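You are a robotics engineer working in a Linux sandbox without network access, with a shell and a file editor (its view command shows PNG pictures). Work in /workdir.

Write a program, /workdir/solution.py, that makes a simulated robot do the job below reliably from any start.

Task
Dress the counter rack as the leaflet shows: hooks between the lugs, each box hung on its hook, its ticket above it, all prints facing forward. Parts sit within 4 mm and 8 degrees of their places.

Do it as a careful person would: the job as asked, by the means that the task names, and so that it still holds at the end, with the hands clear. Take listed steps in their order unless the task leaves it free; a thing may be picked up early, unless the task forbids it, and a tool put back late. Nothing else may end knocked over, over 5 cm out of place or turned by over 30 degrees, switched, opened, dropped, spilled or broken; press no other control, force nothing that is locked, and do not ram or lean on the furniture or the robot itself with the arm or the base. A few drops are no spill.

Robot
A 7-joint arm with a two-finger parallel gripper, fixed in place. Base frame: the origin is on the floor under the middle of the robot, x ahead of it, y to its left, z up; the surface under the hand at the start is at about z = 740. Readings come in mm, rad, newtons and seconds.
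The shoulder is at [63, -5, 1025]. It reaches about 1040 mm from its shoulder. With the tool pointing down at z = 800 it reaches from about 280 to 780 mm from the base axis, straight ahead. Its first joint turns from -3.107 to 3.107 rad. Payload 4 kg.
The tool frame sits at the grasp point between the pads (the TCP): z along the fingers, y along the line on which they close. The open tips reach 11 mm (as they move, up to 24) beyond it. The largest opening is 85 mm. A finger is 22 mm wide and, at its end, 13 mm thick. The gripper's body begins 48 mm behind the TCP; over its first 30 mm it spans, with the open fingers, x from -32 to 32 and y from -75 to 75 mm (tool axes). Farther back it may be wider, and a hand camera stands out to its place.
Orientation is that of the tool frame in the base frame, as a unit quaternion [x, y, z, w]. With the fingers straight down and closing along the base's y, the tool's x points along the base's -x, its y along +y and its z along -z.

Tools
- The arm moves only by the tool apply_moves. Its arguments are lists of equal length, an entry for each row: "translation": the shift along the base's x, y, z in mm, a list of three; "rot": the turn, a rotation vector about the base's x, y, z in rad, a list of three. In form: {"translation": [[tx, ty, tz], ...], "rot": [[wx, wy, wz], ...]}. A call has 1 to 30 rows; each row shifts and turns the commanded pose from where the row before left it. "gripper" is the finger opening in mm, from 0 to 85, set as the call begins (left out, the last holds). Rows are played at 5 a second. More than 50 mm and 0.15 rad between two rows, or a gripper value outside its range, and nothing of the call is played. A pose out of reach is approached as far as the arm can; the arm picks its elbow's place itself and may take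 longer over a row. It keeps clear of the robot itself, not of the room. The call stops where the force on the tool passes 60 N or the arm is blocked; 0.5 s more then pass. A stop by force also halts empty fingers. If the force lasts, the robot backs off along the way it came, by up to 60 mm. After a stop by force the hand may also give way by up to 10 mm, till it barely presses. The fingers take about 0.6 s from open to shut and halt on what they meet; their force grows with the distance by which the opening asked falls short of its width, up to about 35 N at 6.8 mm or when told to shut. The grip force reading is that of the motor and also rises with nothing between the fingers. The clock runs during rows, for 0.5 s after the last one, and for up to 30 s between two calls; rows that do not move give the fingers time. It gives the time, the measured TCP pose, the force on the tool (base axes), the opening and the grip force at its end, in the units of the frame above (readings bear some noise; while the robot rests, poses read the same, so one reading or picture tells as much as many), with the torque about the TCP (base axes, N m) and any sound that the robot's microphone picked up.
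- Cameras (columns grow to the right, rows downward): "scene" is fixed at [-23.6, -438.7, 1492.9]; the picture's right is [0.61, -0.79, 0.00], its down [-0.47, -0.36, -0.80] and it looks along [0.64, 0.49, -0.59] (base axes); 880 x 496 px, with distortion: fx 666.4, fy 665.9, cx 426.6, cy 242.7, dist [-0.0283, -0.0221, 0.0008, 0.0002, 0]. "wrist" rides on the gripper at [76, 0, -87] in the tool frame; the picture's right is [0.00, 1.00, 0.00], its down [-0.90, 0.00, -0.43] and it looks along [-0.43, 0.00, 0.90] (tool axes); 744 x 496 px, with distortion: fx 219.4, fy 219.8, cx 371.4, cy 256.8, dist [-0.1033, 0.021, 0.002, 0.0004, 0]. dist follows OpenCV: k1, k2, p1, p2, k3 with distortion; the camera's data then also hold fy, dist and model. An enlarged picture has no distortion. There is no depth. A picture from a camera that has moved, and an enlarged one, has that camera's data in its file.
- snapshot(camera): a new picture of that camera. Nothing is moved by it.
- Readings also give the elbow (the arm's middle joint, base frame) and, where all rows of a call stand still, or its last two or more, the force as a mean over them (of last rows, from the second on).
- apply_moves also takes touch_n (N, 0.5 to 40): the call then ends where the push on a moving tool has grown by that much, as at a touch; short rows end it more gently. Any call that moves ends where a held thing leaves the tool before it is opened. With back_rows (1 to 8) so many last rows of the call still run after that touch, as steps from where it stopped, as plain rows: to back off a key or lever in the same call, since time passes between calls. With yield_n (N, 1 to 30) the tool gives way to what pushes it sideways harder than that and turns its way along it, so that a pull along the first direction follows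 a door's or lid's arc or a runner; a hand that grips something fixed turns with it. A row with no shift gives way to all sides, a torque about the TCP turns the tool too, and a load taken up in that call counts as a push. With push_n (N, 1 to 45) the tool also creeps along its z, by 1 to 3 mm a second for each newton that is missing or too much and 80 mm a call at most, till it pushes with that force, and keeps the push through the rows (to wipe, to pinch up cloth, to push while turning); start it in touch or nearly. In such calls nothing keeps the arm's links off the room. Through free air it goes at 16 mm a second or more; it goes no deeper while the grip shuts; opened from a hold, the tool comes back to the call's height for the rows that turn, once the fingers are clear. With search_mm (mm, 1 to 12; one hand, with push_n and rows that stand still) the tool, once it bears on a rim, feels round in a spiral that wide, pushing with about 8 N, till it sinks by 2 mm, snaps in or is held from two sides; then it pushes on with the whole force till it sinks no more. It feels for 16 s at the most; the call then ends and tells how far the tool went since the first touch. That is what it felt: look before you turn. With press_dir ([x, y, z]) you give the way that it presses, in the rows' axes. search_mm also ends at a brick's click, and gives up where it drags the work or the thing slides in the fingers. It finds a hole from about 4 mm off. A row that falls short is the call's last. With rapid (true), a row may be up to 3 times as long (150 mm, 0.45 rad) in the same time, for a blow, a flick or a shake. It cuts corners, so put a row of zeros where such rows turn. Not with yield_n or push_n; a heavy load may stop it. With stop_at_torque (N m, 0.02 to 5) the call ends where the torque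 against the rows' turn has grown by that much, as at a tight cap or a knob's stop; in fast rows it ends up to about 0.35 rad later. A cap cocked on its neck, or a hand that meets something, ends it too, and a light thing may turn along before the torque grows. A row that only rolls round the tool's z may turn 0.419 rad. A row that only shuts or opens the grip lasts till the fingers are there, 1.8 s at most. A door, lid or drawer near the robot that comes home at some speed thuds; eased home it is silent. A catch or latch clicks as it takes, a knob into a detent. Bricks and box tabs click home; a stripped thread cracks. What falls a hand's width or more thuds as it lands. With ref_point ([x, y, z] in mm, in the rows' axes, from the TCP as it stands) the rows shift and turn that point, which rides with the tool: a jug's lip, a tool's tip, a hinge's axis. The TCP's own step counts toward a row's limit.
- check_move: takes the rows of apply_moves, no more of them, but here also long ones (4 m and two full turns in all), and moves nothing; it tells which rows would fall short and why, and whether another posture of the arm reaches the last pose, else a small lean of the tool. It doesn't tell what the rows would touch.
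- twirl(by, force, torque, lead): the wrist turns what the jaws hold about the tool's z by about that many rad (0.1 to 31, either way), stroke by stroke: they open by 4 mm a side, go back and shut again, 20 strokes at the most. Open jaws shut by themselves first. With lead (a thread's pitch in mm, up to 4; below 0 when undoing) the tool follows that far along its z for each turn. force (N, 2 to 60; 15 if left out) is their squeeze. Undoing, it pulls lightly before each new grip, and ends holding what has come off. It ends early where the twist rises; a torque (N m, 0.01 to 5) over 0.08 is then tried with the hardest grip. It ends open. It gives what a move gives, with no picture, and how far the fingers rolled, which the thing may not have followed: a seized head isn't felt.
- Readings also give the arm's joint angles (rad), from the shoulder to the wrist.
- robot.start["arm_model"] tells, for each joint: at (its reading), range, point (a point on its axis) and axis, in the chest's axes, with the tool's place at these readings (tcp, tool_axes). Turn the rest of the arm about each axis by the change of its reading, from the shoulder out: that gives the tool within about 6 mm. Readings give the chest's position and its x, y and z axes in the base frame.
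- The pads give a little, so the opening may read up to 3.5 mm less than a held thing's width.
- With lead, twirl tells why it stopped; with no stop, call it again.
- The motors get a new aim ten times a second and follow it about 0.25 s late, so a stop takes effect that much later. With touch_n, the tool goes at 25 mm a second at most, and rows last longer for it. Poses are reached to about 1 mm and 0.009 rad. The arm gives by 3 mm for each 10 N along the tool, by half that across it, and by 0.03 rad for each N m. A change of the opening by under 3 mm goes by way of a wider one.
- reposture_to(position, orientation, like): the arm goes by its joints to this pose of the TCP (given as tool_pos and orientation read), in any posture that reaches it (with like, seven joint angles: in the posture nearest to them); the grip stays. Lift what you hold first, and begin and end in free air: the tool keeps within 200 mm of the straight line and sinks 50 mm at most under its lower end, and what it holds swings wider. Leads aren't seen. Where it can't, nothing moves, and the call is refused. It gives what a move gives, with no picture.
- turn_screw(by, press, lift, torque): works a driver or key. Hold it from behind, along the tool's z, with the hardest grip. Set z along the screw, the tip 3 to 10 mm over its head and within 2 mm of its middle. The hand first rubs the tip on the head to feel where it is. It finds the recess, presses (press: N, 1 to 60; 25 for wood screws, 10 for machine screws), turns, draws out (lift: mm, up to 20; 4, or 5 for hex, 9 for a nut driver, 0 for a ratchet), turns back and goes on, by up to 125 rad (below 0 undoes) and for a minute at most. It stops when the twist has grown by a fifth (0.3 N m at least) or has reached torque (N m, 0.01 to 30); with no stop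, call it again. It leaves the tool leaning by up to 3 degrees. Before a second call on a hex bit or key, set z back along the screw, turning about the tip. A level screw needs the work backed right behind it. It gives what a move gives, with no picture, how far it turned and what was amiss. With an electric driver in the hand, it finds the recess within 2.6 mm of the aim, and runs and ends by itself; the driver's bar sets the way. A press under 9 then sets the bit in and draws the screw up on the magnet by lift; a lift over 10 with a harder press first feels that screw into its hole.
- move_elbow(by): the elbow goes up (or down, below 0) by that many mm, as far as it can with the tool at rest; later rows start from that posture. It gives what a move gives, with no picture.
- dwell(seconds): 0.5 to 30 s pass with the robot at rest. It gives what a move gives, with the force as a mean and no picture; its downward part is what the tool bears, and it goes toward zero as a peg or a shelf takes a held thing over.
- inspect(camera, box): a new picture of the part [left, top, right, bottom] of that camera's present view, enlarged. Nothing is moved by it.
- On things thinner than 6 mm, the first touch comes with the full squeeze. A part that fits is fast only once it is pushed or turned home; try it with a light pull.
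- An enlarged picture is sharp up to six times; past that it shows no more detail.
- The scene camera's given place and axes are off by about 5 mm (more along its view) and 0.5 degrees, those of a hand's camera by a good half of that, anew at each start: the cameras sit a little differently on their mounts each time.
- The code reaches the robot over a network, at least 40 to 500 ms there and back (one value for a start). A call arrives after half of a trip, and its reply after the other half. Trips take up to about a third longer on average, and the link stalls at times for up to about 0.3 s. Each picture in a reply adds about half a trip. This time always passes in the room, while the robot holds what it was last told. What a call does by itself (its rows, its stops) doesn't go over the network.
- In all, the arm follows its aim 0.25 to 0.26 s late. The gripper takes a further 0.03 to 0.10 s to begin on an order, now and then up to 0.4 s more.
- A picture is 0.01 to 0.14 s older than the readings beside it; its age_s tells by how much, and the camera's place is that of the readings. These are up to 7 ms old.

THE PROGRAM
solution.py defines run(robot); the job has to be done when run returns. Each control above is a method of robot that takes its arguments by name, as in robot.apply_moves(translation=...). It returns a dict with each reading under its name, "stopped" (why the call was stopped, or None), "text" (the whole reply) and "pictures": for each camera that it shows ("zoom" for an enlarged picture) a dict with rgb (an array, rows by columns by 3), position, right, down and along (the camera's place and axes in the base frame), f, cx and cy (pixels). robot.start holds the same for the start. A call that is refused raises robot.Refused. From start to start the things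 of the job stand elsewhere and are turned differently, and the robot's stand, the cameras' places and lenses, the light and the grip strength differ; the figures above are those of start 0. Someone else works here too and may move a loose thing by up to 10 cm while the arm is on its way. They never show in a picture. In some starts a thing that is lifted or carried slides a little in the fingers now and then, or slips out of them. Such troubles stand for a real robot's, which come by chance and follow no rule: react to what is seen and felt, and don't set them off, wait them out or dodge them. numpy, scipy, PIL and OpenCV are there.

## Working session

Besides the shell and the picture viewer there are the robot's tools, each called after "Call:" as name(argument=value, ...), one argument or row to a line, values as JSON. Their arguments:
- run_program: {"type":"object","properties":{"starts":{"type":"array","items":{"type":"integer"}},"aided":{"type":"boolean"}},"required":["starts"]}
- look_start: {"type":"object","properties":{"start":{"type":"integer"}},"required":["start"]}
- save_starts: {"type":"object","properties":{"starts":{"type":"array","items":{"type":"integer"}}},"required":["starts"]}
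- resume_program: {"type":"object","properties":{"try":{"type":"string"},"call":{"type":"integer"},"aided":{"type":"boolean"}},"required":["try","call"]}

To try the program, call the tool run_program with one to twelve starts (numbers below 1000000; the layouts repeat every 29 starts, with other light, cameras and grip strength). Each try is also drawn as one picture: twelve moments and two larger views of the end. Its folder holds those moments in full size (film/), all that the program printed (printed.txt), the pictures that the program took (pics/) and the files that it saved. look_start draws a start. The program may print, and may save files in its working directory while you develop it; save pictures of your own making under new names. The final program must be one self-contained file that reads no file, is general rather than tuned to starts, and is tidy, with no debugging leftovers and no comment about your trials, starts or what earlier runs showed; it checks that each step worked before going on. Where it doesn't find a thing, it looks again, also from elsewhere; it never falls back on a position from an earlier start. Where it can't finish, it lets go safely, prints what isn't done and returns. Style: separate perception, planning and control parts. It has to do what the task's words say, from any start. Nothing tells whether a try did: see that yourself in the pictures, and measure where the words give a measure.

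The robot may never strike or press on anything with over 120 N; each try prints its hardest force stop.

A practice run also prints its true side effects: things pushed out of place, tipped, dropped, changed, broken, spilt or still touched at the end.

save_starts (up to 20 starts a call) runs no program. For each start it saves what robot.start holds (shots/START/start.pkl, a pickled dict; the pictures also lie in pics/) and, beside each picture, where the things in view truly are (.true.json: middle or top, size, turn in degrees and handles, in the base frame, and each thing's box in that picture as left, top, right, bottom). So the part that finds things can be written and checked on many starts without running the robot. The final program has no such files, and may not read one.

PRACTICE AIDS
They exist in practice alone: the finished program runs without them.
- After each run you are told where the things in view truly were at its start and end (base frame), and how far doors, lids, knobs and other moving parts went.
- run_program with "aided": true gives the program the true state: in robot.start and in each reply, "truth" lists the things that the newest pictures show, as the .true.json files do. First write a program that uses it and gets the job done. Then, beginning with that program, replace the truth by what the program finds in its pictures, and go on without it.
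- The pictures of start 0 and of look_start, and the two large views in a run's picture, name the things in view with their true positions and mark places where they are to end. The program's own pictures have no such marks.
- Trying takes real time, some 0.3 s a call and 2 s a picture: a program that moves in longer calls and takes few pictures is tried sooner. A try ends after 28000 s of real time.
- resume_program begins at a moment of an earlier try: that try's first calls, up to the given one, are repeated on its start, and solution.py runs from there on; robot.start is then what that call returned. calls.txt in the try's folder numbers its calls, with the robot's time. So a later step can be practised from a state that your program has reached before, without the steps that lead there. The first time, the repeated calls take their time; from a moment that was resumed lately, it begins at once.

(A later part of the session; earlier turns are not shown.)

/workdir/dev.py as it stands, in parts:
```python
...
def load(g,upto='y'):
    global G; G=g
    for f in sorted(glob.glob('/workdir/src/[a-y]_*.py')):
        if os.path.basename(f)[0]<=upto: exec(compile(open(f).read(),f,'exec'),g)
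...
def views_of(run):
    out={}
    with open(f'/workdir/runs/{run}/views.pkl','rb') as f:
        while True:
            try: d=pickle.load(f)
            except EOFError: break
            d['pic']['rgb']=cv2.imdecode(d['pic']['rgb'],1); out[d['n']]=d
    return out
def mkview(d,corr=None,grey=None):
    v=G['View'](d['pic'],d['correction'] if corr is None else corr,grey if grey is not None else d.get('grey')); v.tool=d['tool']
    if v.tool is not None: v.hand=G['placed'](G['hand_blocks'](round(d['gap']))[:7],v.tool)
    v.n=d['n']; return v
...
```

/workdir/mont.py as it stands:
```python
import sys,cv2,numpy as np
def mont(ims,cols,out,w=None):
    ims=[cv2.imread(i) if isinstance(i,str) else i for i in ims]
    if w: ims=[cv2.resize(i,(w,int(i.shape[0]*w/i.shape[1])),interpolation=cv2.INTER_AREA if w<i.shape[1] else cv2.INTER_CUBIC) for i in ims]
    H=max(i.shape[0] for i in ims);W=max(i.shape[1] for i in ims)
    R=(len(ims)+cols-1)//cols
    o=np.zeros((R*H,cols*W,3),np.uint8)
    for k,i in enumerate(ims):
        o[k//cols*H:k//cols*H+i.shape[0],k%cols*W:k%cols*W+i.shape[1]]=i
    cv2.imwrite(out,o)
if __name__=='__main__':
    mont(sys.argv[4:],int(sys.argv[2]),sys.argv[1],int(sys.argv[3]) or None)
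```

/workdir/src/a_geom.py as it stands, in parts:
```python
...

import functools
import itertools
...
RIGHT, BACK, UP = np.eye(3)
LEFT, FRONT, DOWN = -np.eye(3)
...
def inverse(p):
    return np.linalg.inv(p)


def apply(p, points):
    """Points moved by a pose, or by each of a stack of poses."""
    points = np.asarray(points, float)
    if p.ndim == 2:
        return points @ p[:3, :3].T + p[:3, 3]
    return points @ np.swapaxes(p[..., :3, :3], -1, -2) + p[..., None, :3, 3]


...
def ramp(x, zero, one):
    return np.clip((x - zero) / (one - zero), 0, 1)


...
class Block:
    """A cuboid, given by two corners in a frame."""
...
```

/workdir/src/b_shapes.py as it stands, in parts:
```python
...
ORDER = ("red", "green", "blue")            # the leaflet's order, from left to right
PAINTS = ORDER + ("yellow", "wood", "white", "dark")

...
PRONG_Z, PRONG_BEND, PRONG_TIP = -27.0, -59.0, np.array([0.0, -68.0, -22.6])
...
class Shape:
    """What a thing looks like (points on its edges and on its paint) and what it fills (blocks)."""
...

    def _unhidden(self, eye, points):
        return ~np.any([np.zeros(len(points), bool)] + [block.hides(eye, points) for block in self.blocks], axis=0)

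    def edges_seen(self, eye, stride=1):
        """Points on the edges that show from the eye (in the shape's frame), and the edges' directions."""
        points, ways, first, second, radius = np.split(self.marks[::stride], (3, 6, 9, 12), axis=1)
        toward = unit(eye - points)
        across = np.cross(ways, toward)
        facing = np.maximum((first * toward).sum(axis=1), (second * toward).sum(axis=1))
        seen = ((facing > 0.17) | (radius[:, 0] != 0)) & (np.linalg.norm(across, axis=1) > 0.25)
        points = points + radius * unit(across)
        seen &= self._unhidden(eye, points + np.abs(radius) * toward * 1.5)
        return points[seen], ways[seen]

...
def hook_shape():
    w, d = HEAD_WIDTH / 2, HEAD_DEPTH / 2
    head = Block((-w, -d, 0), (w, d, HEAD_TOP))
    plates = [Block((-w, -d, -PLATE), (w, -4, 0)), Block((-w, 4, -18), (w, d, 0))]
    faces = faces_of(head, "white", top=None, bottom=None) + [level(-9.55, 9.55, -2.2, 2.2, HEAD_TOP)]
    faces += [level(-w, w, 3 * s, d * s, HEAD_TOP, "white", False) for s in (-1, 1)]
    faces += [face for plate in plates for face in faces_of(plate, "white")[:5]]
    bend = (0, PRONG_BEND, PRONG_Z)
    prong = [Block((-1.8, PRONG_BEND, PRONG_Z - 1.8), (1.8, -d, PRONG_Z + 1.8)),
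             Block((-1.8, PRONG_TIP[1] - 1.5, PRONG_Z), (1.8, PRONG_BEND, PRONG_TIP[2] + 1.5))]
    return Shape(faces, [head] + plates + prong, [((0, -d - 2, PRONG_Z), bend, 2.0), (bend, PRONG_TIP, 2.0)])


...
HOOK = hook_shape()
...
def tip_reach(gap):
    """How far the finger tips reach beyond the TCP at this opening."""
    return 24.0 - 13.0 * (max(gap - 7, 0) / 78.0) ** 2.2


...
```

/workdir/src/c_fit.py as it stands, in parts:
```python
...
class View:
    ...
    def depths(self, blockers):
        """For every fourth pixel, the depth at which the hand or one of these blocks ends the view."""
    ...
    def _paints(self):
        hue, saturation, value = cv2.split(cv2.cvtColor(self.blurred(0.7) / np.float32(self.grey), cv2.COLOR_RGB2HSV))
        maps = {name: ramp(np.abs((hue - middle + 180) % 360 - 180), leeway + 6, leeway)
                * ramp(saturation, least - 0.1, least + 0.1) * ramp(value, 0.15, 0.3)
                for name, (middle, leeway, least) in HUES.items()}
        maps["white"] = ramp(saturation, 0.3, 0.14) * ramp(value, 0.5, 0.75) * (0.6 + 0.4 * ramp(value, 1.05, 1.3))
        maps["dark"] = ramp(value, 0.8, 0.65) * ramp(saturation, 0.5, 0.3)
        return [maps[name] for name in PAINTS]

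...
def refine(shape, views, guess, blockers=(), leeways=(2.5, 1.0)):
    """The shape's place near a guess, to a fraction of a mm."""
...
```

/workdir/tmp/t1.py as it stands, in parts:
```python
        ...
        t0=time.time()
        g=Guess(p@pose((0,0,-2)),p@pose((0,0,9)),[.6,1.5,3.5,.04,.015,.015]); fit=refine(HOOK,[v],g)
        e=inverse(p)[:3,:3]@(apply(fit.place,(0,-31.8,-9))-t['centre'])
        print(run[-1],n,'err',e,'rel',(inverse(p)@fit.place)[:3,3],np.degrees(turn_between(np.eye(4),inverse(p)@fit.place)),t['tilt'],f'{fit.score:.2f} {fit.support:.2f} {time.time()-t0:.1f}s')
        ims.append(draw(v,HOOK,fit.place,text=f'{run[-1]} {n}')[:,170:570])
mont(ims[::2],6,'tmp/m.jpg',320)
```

View /workdir/tmp/m.jpg

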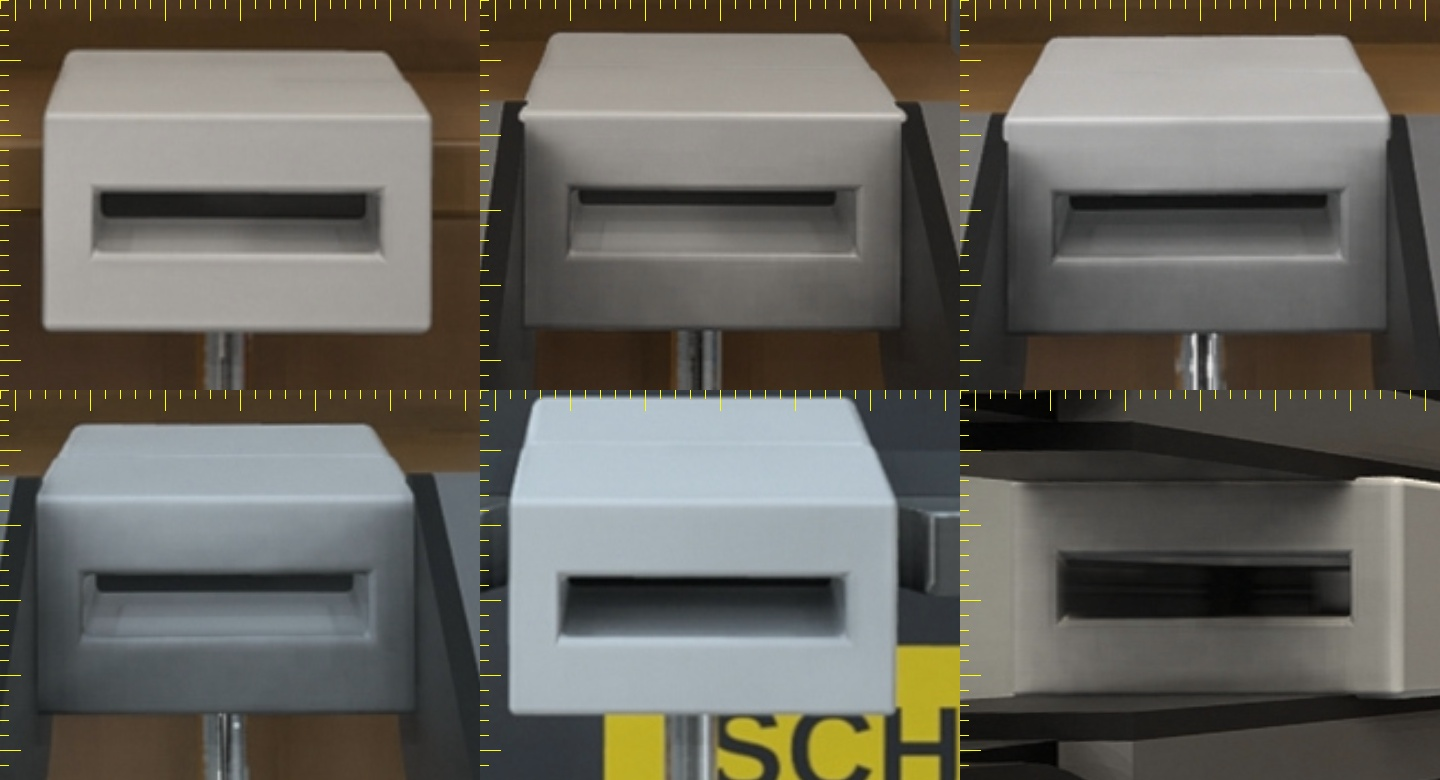

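```bash
cd /workdir && python3 - <<'E'
s=open('src/b_shapes.py').read()
s=s.replace('''    return Shape(faces, [head] + plates + prong, [((0, -d - 2, PRONG_Z), bend, 2.0), (bend, PRONG_TIP, 2.0)])''','''    rods = [((0, -d - 2, PRONG_Z), bend, 2.0), (bend, PRONG_TIP, 2.0), (PRONG_TIP + LEFT, PRONG_TIP + RIGHT, 2.0)]
    return Shape(faces, [head] + plates + prong[:1], rods)''')
s=s.replace('''    prong = [Block((-1.8, PRONG_BEND, PRONG_Z - 1.8), (1.8, -d, PRONG_Z + 1.8)),
             Block((-1.8, PRONG_TIP[1] - 1.5, PRONG_Z), (1.8, PRONG_BEND, PRONG_TIP[2] + 1.5))]
''','''    prong = Block((-1.4, PRONG_TIP[1] - 2, PRONG_Z - 1.4), (1.4, -d, PRONG_Z + 1.4))
''').replace('prong[:1]','[prong]')
s=s.replace('''        seen &= self._unhidden(eye, points + np.abs(radius) * toward * 1.5)''','''        seen &= self._unhidden(eye, points + np.abs(radius) * toward * 2)''')
open('src/b_shapes.py','w').write(s)
s=open('src/c_fit.py').read()
s=s.replace('ramp(value, 0.5, 0.75) * (0.6','ramp(value, 0.3, 0.7) * (0.6')
open('src/c_fit.py','w').write(s)
s=open('dev.py').read()
s=s.replace("round(d['gap'])","max(0,round(d['gap'])-3)")
open('dev.py','w').write(s)
s=open('tmp/t1.py').read()
s=s.replace("(0,-31.8,-9)","(0,-31.8,-8.5)")
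open('tmp/t1.py','w').write(s)
E
python3 tmp/t1.py
```

```text
0 6 err [ 0.56 -1.03 -6.03] rel [-0.07 -0.91 -5.26] [ 1.65 -0.93 -0.24] 1 0.76 0.83 0.7s
0 10 err [-0.24 -0.77 -5.29] rel [-0.1  -1.02 -4.98] [ 1.45 -0.46 -0.81] 1 0.76 0.62 0.6s
0 14 err [ 0.64 -1.16 -5.55] rel [ 0.62 -1.02 -5.08] [ 0.95 -0.24  0.41] 2 0.76 0.64 0.6s
1 10 err [ 0.1  -1.13 -5.74] rel [ 0.39 -0.37 -4.39] [ 1.96 -0.12 -0.04] 1 0.74 0.81 0.6s
1 15 err [ 0.8  -1.55 -4.66] rel [ 0.67 -0.85 -4.22] [ 1.53 -1.09  0.14] 1 0.72 0.67 0.6s
1 20 err [ 0.28 -1.7  -5.39] rel [ 0.45 -0.99 -4.9 ] [ 1.7 -0.5 -0.4] 1 0.72 0.84 0.6s
2 10 err [-0.17 -1.24 -2.97] rel [ 0.07 -0.21 -5.01] [ 0.71 -0.03  0.01] 3 0.83 0.99 0.6s
2 15 err [-0.28 -1.38 -7.01] rel [ 0.31 -1.8  -6.37] [ 0.65  0.11 -0.61] 3 0.78 0.84 0.4s
2 20 err [ 0.    0.13 -2.11] rel [ 0.17 -0.65 -1.81] [ 0.58 -1.1  -0.05] 2 0.70 0.82 0.4s
3 15 err [-0.34  2.48 -8.56] rel [-0.12  2.77 -8.64] [1.33 0.19 0.02] 1 0.48 0.60 0.4s
3 20 err [ 0.18  1.42 -1.15] rel [ 0.21  2.81 -9.26] [-0.42  1.18  0.14] 3 0.45 0.64 0.4s
4 10 err [-0.32 -1.78 -5.78] rel [-0.76 -0.1  -3.89] [1.76 0.48 0.39] 1 0.73 0.83 0.4s
4 15 err [-0.25 -1.44 -5.28] rel [ 0.19 -0.44 -3.9 ] [1.86 0.1  0.1 ] 1 0.76 0.84 0.4s
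5 10 err [-0.16 -1.29 -1.87] rel [ 0.11 -0.09 -7.34] [ 2.46  0.27 -0.09] 2 0.64 0.80 0.4s
5 20 err [ 0.23 -0.03 -1.04] rel [ 0.56  0.28 -1.27] [ 0.75 -0.39  0.19] 1 0.67 0.96 0.3s
7 10 err [-0.58 -0.51 -5.78] rel [-0.21 -1.03 -5.33] [ 0.92  0.56 -0.64] 1 0.70 0.97 0.4s
7 15 err [-0.93  0.01 -2.64] rel [-0.52 -0.13 -2.49] [0.16 0.47 0.12] 3 0.71 0.98 0.4s
8 10 err [ 0.1   0.17 -5.55] rel [-0.01 -0.99 -5.19] [2.24 0.99 0.04] 2 0.75 0.97 0.5s
8 15 err [ 0.25 -0.95 -5.07] rel [ 0.06 -1.64 -4.86] [0.36 0.41 0.7 ] 2 0.82 0.99 0.4s
8 20 err [ 0.07 -1.26 -5.11] rel [ 0.18 -1.43 -4.82] [1.1  0.13 0.23] 2 0.82 0.94 0.4s
```

```bash
cd /workdir && python3 - <<'E'
s=open('src/b_shapes.py').read()
s=s.replace('''    def _unhidden(self''','''    def pinched(self, tool, width):
        """The shape as it shows between the pads of a tool at this pose: they sink in a little."""
        points = apply(inverse(tool), self.marks[:, :3])
        under = (np.abs(points[:, 0]) < 11) & (points[:, 2] < tip_reach(width))
        points[under, 1] = np.clip(points[under, 1], PAD_SINKS - width / 2, width / 2 - PAD_SINKS)
        shape = copy.copy(self)
        shape.marks = np.hstack([apply(tool, points), self.marks[:, 3:]])
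        return shape

    def _unhidden(self''')
s=s.replace('''PAINTS = ORDER''','''PAD_SINKS = 0.45
PAINTS = ORDER''')
open('src/b_shapes.py','w').write(s)
s=open('src/a_geom.py').read().replace('import functools','import copy\nimport functools')
open('src/a_geom.py','w').write(s)
s=open('dev.py').read()
s=s.replace("max(0,round(d['gap'])-3)","round(d['gap'])+1")
open('dev.py','w').write(s)
s=open('tmp/t1.py').read()
s=s.replace("refine(HOOK,","refine(HOOK.pinched(grasp,26),").replace("ims[::2]","ims[8:14]")
open('tmp/t1.py','w').write(s)
E
python3 tmp/t1.py
```

```text
0 6 err [ 0.74 -0.18 -0.47] rel [ 0.25  0.18 -0.53] [ 0.16 -0.43 -0.34] 1 0.78 0.75 0.7s
0 10 err [ 0.32 -0.17 -0.22] rel [ 0.38 -0.16 -0.85] [-0.26 -0.59 -0.69] 1 0.81 0.75 0.6s
0 14 err [ 0.49  0.11 -0.07] rel [ 0.39  0.36 -0.01] [ 0.21 -0.65  0.44] 2 0.77 0.76 0.6s
1 10 err [-0.56  0.54 -4.69] rel [-0.07  0.88 -2.05] [ 4.32  0.29 -0.27] 1 0.72 0.77 0.6s
1 15 err [ 0.61  0.18 -2.65] rel [ 0.36  0.53 -1.1 ] [ 3.57 -1.48  0.24] 1 0.70 0.72 0.6s
1 20 err [ 0.1   0.35 -3.97] rel [ 0.16  0.56 -1.95] [ 4.51 -0.88 -0.33] 1 0.71 0.87 0.6s
2 10 err [-0.24  0.19 -2.03] rel [-0.05  0.88 -2.92] [ 2.8  -0.23  0.05] 3 0.76 0.88 0.6s
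2 15 err [-0.45  0.65 -3.01] rel [ 0.   -0.12 -1.2 ] [ 2.77 -0.37 -0.51] 3 0.70 0.87 0.6s
2 20 err [-0.9   2.61 -4.63] rel [-0.37  0.96 -1.67] [ 5.44  0.7  -0.19] 2 0.65 0.86 0.6s
3 15 err [-0.23 -0.11 -1.76] rel [ 0.02  0.1  -1.55] [1.87 0.47 0.04] 1 0.65 0.93 0.6s
3 20 err [0.01 0.01 0.7 ] rel [-0.01  0.54 -4.61] [4.68 0.53 0.06] 3 0.63 0.86 0.6s
4 10 err [-0.14  0.51 -3.18] rel [-0.38  1.72  0.16] [4.42 0.83 0.17] 1 0.71 0.77 0.6s
4 15 err [-0.77  0.05 -4.17] rel [-0.2   0.7  -1.69] [3.86 0.59 0.02] 1 0.76 0.78 0.6s
5 10 err [-0.1   0.37 -1.16] rel [ 0.23  1.11 -5.25] [ 4.99  0.41 -0.14] 2 0.69 0.87 0.6s
5 20 err [-0.3   0.79 -0.95] rel [ 0.29  0.87 -0.42] [ 2.13  0.4  -0.06] 1 0.61 0.83 0.5s
7 10 err [-0.72  2.93 -4.09] rel [-0.46  1.49 -0.87] [ 6.    0.1  -0.56] 1 0.69 0.89 0.6s
7 15 err [-0.58  1.4  -1.98] rel [-0.44  0.92 -0.66] [ 2.29 -0.24  0.4 ] 3 0.68 0.86 0.6s
8 10 err [ 0.59  2.21 -3.27] rel [-0.05  0.59 -1.53] [ 4.77 -0.89  0.45] 2 0.74 0.77 0.5s
8 15 err [-0.02  1.78 -3.12] rel [-0.34  0.42 -0.77] [ 4.26 -0.06  0.83] 2 0.75 0.88 0.4s
8 20 err [-0.16  1.86 -3.25] rel [-0.24  0.87 -0.48] [ 5.63 -0.29  0.45] 2 0.74 0.87 0.4s
```

View /workdir/tmp/m.jpg

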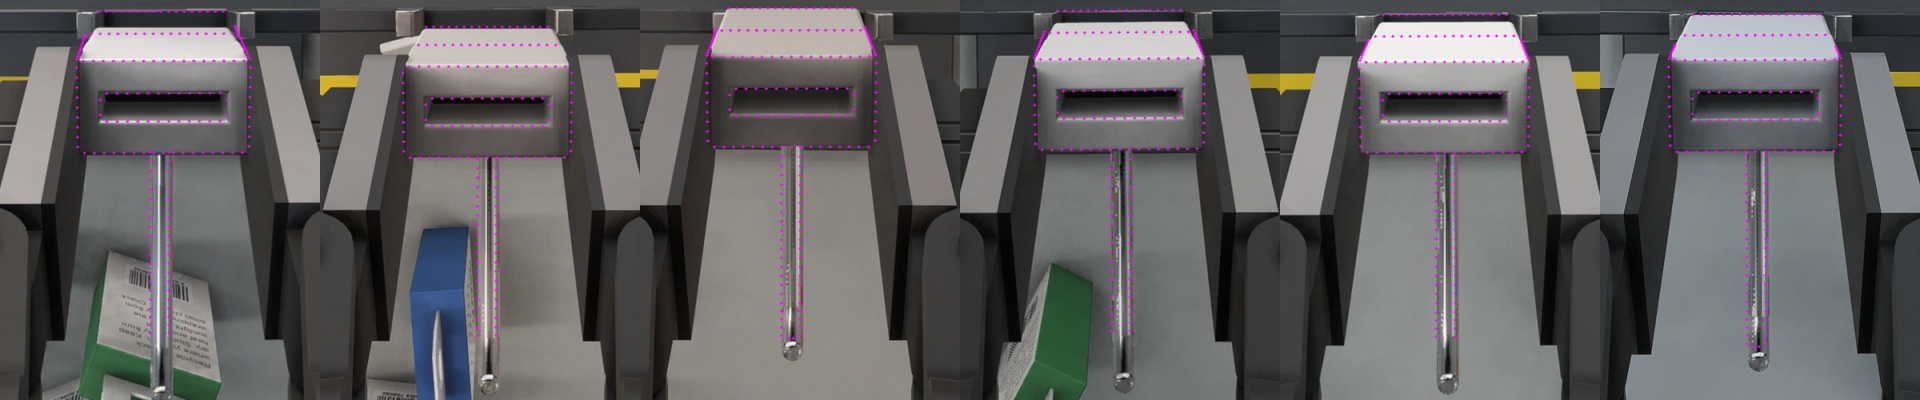

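```bash
cd /workdir && python3 - <<'E'
s=open('src/b_shapes.py').read()
s=s.replace('facing > 0.17','facing > 0.06')
open('src/b_shapes.py','w').write(s)
s=open('dev.py').read()
s=s.replace("[:7]","[:6]")
open('dev.py','w').write(s)
E
python3 tmp/t1.py; cat > tmp/t3.py <<'E'
import sys; sys.path.insert(0,'/workdir')
from dev import *; load(globals(),'c')
ims=[]
for run,n in [('010_start8',5),('010_start8',10),('010_start8',25)]:
    d=views_of(run)[n]; v=mkview(d); img=v.rgb[:,:,::-1].copy(); img=(255*(img/255.)**.6).astype(np.uint8)
    m=cv2.resize(np.isfinite(v.depths([])).astype(np.uint8),None,fx=4,fy=4,interpolation=0)[:496,:744]
    cv2.drawContours(img,cv2.findContours(m,cv2.RETR_LIST,1)[0],-1,(0,255,0),1); ims.append(img)
mont(ims,3,'tmp/m.jpg',620)
E
python3 tmp/t3.py
```

```text
0 6 err [ 0.75 -0.13 -0.49] rel [ 0.27  0.21 -0.5 ] [ 0.24 -0.49 -0.38] 1 0.76 0.76 0.7s
0 10 err [0.33 0.08 0.05] rel [ 0.4   0.05 -0.41] [ 0.04 -0.62 -0.72] 1 0.77 0.78 0.6s
0 14 err [ 0.5   0.09 -0.85] rel [ 0.39  0.2  -0.27] [ 1.16 -0.63  0.47] 2 0.78 0.71 0.6s
1 10 err [-0.27 -0.8  -1.54] rel [ 0.02  0.11 -0.72] [ 1.01 -0.21 -0.07] 1 0.76 0.87 0.6s
1 15 err [-0.2  -1.57 -3.35] rel [ 0.17 -0.77 -3.25] [ 0.91  0.35 -0.34] 1 0.73 0.80 0.6s
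1 20 err [-0.04 -1.13 -1.53] rel [ 0.06 -0.35 -1.26] [ 1.29 -0.64 -0.32] 1 0.73 0.83 0.6s
2 10 err [-0.25  0.19 -1.98] rel [-0.05  0.88 -2.89] [ 2.77 -0.24  0.02] 3 0.77 0.88 0.6s
2 15 err [-0.02 -0.19 -2.38] rel [ 0.2  -0.68 -1.5 ] [ 1.08 -1.06 -0.28] 3 0.73 0.88 0.5s
2 20 err [-0.49  0.22 -1.31] rel [-0.13 -0.43 -1.51] [-0.31 -0.14 -0.11] 2 0.67 0.89 0.4s
3 15 err [-0.14  2.17 -3.25] rel [ 0.11  2.63 -3.93] [0.25 0.78 0.1 ] 1 0.60 0.56 0.4s
3 20 err [ 0.04 -0.03  0.43] rel [ 0.04  0.5  -4.87] [4.69 0.67 0.08] 3 0.63 0.87 0.4s
4 10 err [-0.33 -2.02 -5.51] rel [-0.82 -0.25 -3.89] [1.24 0.46 0.49] 1 0.74 0.81 0.4s
4 15 err [-0.4  -0.67 -0.33] rel [-0.08  0.42  0.73] [ 1.28 -0.18  0.23] 1 0.78 0.87 0.4s
5 10 err [ 0.31  0.4  -0.87] rel [ 0.43  1.15 -4.99] [ 4.93 -0.32  0.01] 2 0.69 0.89 0.5s
5 20 err [-0.26  0.23 -0.4 ] rel [ 0.28  0.5  -0.52] [0.94 0.45 0.04] 1 0.63 0.88 0.4s
7 10 err [-0.58 -0.22 -4.67] rel [-0.23 -0.75 -4.18] [ 0.98  0.6  -0.58] 1 0.71 0.84 0.4s
7 15 err [-0.61  1.09  0.7 ] rel [-0.44  0.96  0.79] [ 0.06 -0.33  0.32] 3 0.69 0.87 0.4s
8 10 err [-0.21  0.59 -0.53] rel [-0.4  -0.3  -1.09] [ 0.57  0.32 -0.01] 2 0.79 0.78 0.5s
8 15 err [-0.09 -0.22 -3.81] rel [-0.43 -1.03 -3.16] [ 1.15 -0.43  0.75] 2 0.78 0.80 0.4s
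8 20 err [-0.2  -0.19 -1.08] rel [-0.21 -0.45 -0.48] [ 1.65 -0.46  0.27] 2 0.77 0.87 0.4s
```

View /workdir/tmp/m.jpg

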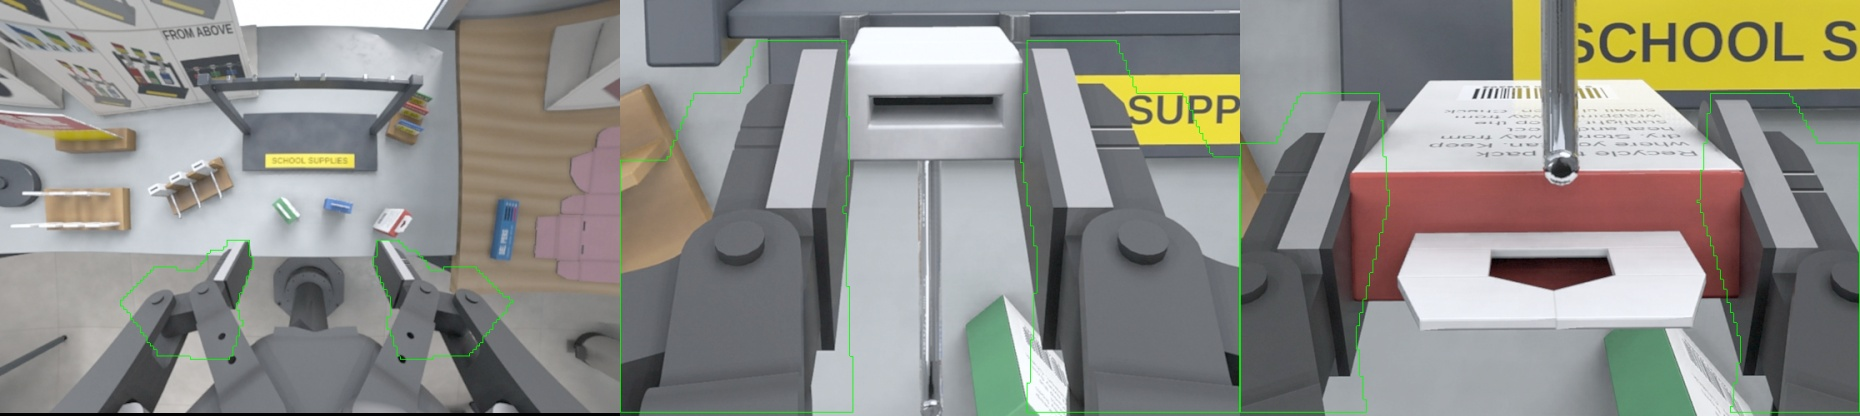

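```bash
cd /workdir && ls -la . src tmp runs && cat src/a_geom.py
```

```text
.:
total 156
drwxr-xr-x  9 agent agent  4096 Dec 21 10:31 .
drwxr-xr-x 22 root  root   4096 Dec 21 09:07 ..
-rw-r--r--  1 agent agent  1379 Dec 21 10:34 dev.py
-rw-r--r--  1 agent agent  9030 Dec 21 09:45 exp1.py
-rw-r--r--  1 agent agent  8114 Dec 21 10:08 exp2.py
-rw-r--r--  1 agent agent  3222 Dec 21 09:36 geo.py
-rw-r--r--  1 agent agent   926 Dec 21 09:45 lay.py
-rw-r--r--  1 agent agent  5455 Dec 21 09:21 lib0.py
-rw-r--r--  1 agent agent  1371 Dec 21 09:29 meas1.py
-rw-r--r--  1 agent agent   868 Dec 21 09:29 meas2.py
-rw-r--r--  1 agent agent  1234 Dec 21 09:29 meas3.py
-rw-r--r--  1 agent agent   872 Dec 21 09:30 meas4.py
-rw-r--r--  1 agent agent   953 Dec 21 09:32 meas5.py
-rw-r--r--  1 agent agent  1568 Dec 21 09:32 meas6.py
-rw-r--r--  1 agent agent  1829 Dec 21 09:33 meas7.py
-rw-r--r--  1 agent agent   472 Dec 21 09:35 meas8.py
-rw-r--r--  1 agent agent   630 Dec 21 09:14 mont.py
drwxr-xr-x  3 agent agent  4096 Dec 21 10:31 old
-rw-r--r--  1 agent agent   967 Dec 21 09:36 oldshape.py
drwxr-xr-x  2 agent agent  4096 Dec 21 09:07 pics
drwxr-xr-x 25 agent agent  4096 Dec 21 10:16 runs
drwxr-xr-x 34 agent agent  4096 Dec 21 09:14 shots
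-rw-r--r--  1 agent agent 38051 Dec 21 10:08 solution.py
drwxr-xr-x  2 agent agent  4096 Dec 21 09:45 src
drwxr-xr-x  3 agent agent  4096 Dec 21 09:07 start0
drwxr-xr-x  2 agent agent  4096 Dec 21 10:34 tmp

runs:
total 100
drwxr-xr-x 25 agent agent 4096 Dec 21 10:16 .
drwxr-xr-x  9 agent agent 4096 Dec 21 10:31 ..
drwxr-xr-x  3 agent agent 4096 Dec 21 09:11 002_start1
drwxr-xr-x  4 agent agent 4096 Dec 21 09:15 004_start1
drwxr-xr-x  4 agent agent 4096 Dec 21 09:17 005_start0
drwxr-xr-x  4 agent agent 4096 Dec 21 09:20 006_start0
drwxr-xr-x  4 agent agent 4096 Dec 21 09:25 007_start0
drwxr-xr-x  4 agent agent 4096 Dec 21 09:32 008_start0
drwxr-xr-x  4 agent agent 4096 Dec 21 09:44 009_start0
drwxr-xr-x  4 agent agent 4096 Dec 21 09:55 010_start1
drwxr-xr-x  4 agent agent 4096 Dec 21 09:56 010_start2
drwxr-xr-x  4 agent agent 4096 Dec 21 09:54 010_start3
drwxr-xr-x  4 agent agent 4096 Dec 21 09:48 010_start4
drwxr-xr-x  4 agent agent 4096 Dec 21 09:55 010_start5
drwxr-xr-x  4 agent agent 4096 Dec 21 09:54 010_start6
drwxr-xr-x  4 agent agent 4096 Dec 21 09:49 010_start7
drwxr-xr-x  4 agent agent 4096 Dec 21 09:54 010_start8
drwxr-xr-x  4 agent agent 4096 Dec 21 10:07 011_start0
drwxr-xr-x  4 agent agent 4096 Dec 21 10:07 011_start10
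drwxr-xr-x  4 agent agent 4096 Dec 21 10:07 011_start11
drwxr-xr-x  4 agent agent 4096 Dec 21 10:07 011_start9
drwxr-xr-x  4 agent agent 4096 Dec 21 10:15 012_start0
drwxr-xr-x  4 agent agent 4096 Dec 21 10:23 013_start10
drwxr-xr-x  4 agent agent 4096 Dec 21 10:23 013_start11
drwxr-xr-x  4 agent agent 4096 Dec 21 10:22 013_start9

src:
total 64
drwxr-xr-x 2 agent agent  4096 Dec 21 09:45 .
drwxr-xr-x 9 agent agent  4096 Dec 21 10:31 ..
-rw-r--r-- 1 agent agent  5471 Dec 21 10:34 a_geom.py
-rw-r--r-- 1 agent agent 10181 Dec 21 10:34 b_shapes.py
-rw-r--r-- 1 agent agent 13781 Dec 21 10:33 c_fit.py
-rw-r--r-- 1 agent agent  4234 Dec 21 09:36 k_arm.py
-rw-r--r-- 1 agent agent  4729 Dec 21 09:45 m_control.py
-rw-r--r-- 1 agent agent  2024 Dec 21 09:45 z_dev.py

tmp:
total 5112
drwxr-xr-x 2 agent agent    4096 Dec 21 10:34 .
drwxr-xr-x 9 agent agent    4096 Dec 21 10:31 ..
-rw-r--r-- 1 agent agent     713 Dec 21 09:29 P.pkl
-rw-r--r-- 1 agent agent 2791730 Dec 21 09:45 a.png
-rw-r--r-- 1 agent agent 2202142 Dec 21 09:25 b.png
-rw-r--r-- 1 agent agent    1122 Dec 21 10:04 f1.py
-rw-r--r-- 1 agent agent    2133 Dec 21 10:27 f2.py
-rw-r--r-- 1 agent agent    1003 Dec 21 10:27 f3.py
-rw-r--r-- 1 agent agent  189218 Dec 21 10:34 m.jpg
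-rw-r--r-- 1 agent agent     344 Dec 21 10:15 sheet.py
-rw-r--r-- 1 agent agent     593 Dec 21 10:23 sheet2.py
-rw-r--r-- 1 agent agent    1276 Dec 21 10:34 t1.py
-rw-r--r-- 1 agent agent    1337 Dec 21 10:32 t2.py
-rw-r--r-- 1 agent agent     492 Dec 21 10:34 t3.py
"""Dress a counter rack: hooks between the lugs, a box on each hook and its ticket above it."""

import copy
import functools
import itertools
from collections import namedtuple

import cv2
import numpy as np
from scipy.spatial.transform import Rotation

# ======================================================================================
# Geometry.  A pose is a 4 x 4 matrix; lengths are in mm, angles in rad.
# ======================================================================================

RIGHT, BACK, UP = np.eye(3)
LEFT, FRONT, DOWN = -np.eye(3)


def pose(position=(0, 0, 0), turn=(0, 0, 0)):
    """The pose with this position and this rotation (a matrix or a rotation vector)."""
    turn = np.asarray(turn, float)
    out = np.eye(4)
    out[:3, :3] = turn if turn.ndim == 2 else cv2.Rodrigues(turn)[0]
    out[:3, 3] = position
    return out


def nudge(six):
    """The pose, or the stack of poses, for rows of a shift and a rotation vector."""
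    six = np.array(six, float)
    out = np.tile(np.eye(4), six.shape[:-1] + (1, 1))
    out[..., :3, :3], out[..., :3, 3] = Rotation.from_rotvec(six[..., 3:6]).as_matrix(), six[..., :3]
    return out


def inverse(p):
    return np.linalg.inv(p)


def apply(p, points):
    """Points moved by a pose, or by each of a stack of poses."""
    points = np.asarray(points, float)
    if p.ndim == 2:
        return points @ p[:3, :3].T + p[:3, 3]
    return points @ np.swapaxes(p[..., :3, :3], -1, -2) + p[..., None, :3, 3]


def shifted(p, by):
    return pose(by) @ p


def turn_between(a, b):
    """The rotation vector, in base axes, that turns pose a into pose b."""
    return Rotation.from_matrix(b[:3, :3] @ a[:3, :3].T).as_rotvec()


def apart(a, b):
    """Distance and angle between two poses."""
    return np.linalg.norm(a[:3, 3] - b[:3, 3]), np.linalg.norm(turn_between(a, b))


def between(poses, step=15.0):
    """Poses along the straight lines through these poses, about one step apart."""
    out = [poses[0]]
    for a, b in zip(poses, poses[1:]):
        shift, turn = b[:3, 3] - a[:3, 3], turn_between(a, b)
        count = 1 + int(max(np.linalg.norm(shift), 200 * np.linalg.norm(turn)) / step)
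        out += [pose(a[:3, 3] + s * shift, pose(turn=s * turn)[:3, :3] @ a[:3, :3])
                for s in np.arange(1, count + 1) / count]
    return np.array(out)


def bearing(vector):
    return np.arctan2(vector[1], vector[0])


def wrap(angle):
    return (angle + np.pi) % (2 * np.pi) - np.pi


def unit(v):
    return v / (np.linalg.norm(v, axis=-1, keepdims=True) + 1e-12)


def ramp(x, zero, one):
    return np.clip((x - zero) / (one - zero), 0, 1)


def grid(*axes):
    return np.array(list(itertools.product(*axes)), float)


class Block:
    """A cuboid, given by two corners in a frame."""

    SIGNS = grid((-1, 1), (-1, 1), (-1, 1))

    def __init__(self, low, high, frame=None):
        low, high = np.minimum(low, high), np.maximum(low, high)
        self.frame = pose((low + high) / 2) if frame is None else frame @ pose((low + high) / 2)
        self.half = (high - low) / 2

    def moved(self, by, grow=0.0):
        return Block(-self.half - grow, self.half + grow, by @ self.frame)

    def corners(self):
        return apply(self.frame, self.SIGNS * self.half)

    def entry(self, eye, ways, grow=0.0):
        """At what multiple of each way, from the eye, the block is entered; infinite where it is missed."""
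        eye, ways = (eye - self.frame[:3, 3]) @ self.frame[:3, :3], ways @ self.frame[:3, :3]
        ways = np.where(np.abs(ways) < 1e-9, 1e-9, ways)
        a, b = (-self.half - grow - eye) / ways, (self.half + grow - eye) / ways
        enter, leave = np.minimum(a, b).max(axis=-1), np.maximum(a, b).min(axis=-1)
        return np.where((enter < leave) & (enter > 0), enter, np.inf)

    def hides(self, eye, points):
        return self.entry(eye, points - eye, grow=-0.15) < 1


def placed(blocks, place, grow=0.0):
    return [block.moved(place, grow) for block in blocks]


def corners_of(blocks):
    return np.vstack([block.corners() for block in blocks])


def clearance(blocks, poses, obstacles, far=60.0):
    """For each of the poses, how far the blocks, moved by it, stay from the obstacles (at most `far`).
    The distance is the widest gap along any separating axis: never too large, below zero in overlap."""
    out = np.full(len(poses), far)
    if not obstacles:
        return out
    frames = poses[:, None] @ np.array([b.frame for b in blocks])
    halves = np.array([b.half for b in blocks])
    backs, reaches = inverse(np.array([o.frame for o in obstacles])), np.array([o.half for o in obstacles])
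    middles = apply(backs, frames[..., :3, 3].reshape(-1, 3)).reshape(len(obstacles), *frames.shape[:2], 3)
    rough = (np.abs(middles) - reaches[:, None, None]).max(axis=-1) - np.linalg.norm(halves, axis=1)
    o, p, b = np.nonzero(rough < far)
    turn, middle = backs[o, :3, :3] @ frames[p, b, :3, :3], middles[o, p, b]
    own, fixed = np.swapaxes(turn, 1, 2), np.broadcast_to(np.eye(3), turn.shape)
    crossed = np.cross(own[:, :, None], fixed[:, None]).reshape(-1, 9, 3)
    axes = np.concatenate([fixed, own, unit(crossed)], axis=1)
    gaps = (np.abs(axes @ middle[..., None]) - np.abs(axes) @ reaches[o, :, None]
            - np.abs(axes @ turn) @ halves[b, :, None])[..., 0]
    np.minimum.at(out, p, np.where(np.abs(axes).sum(axis=2) > 0.5, gaps, -np.inf).max(axis=1, initial=-np.inf))
    return out
```

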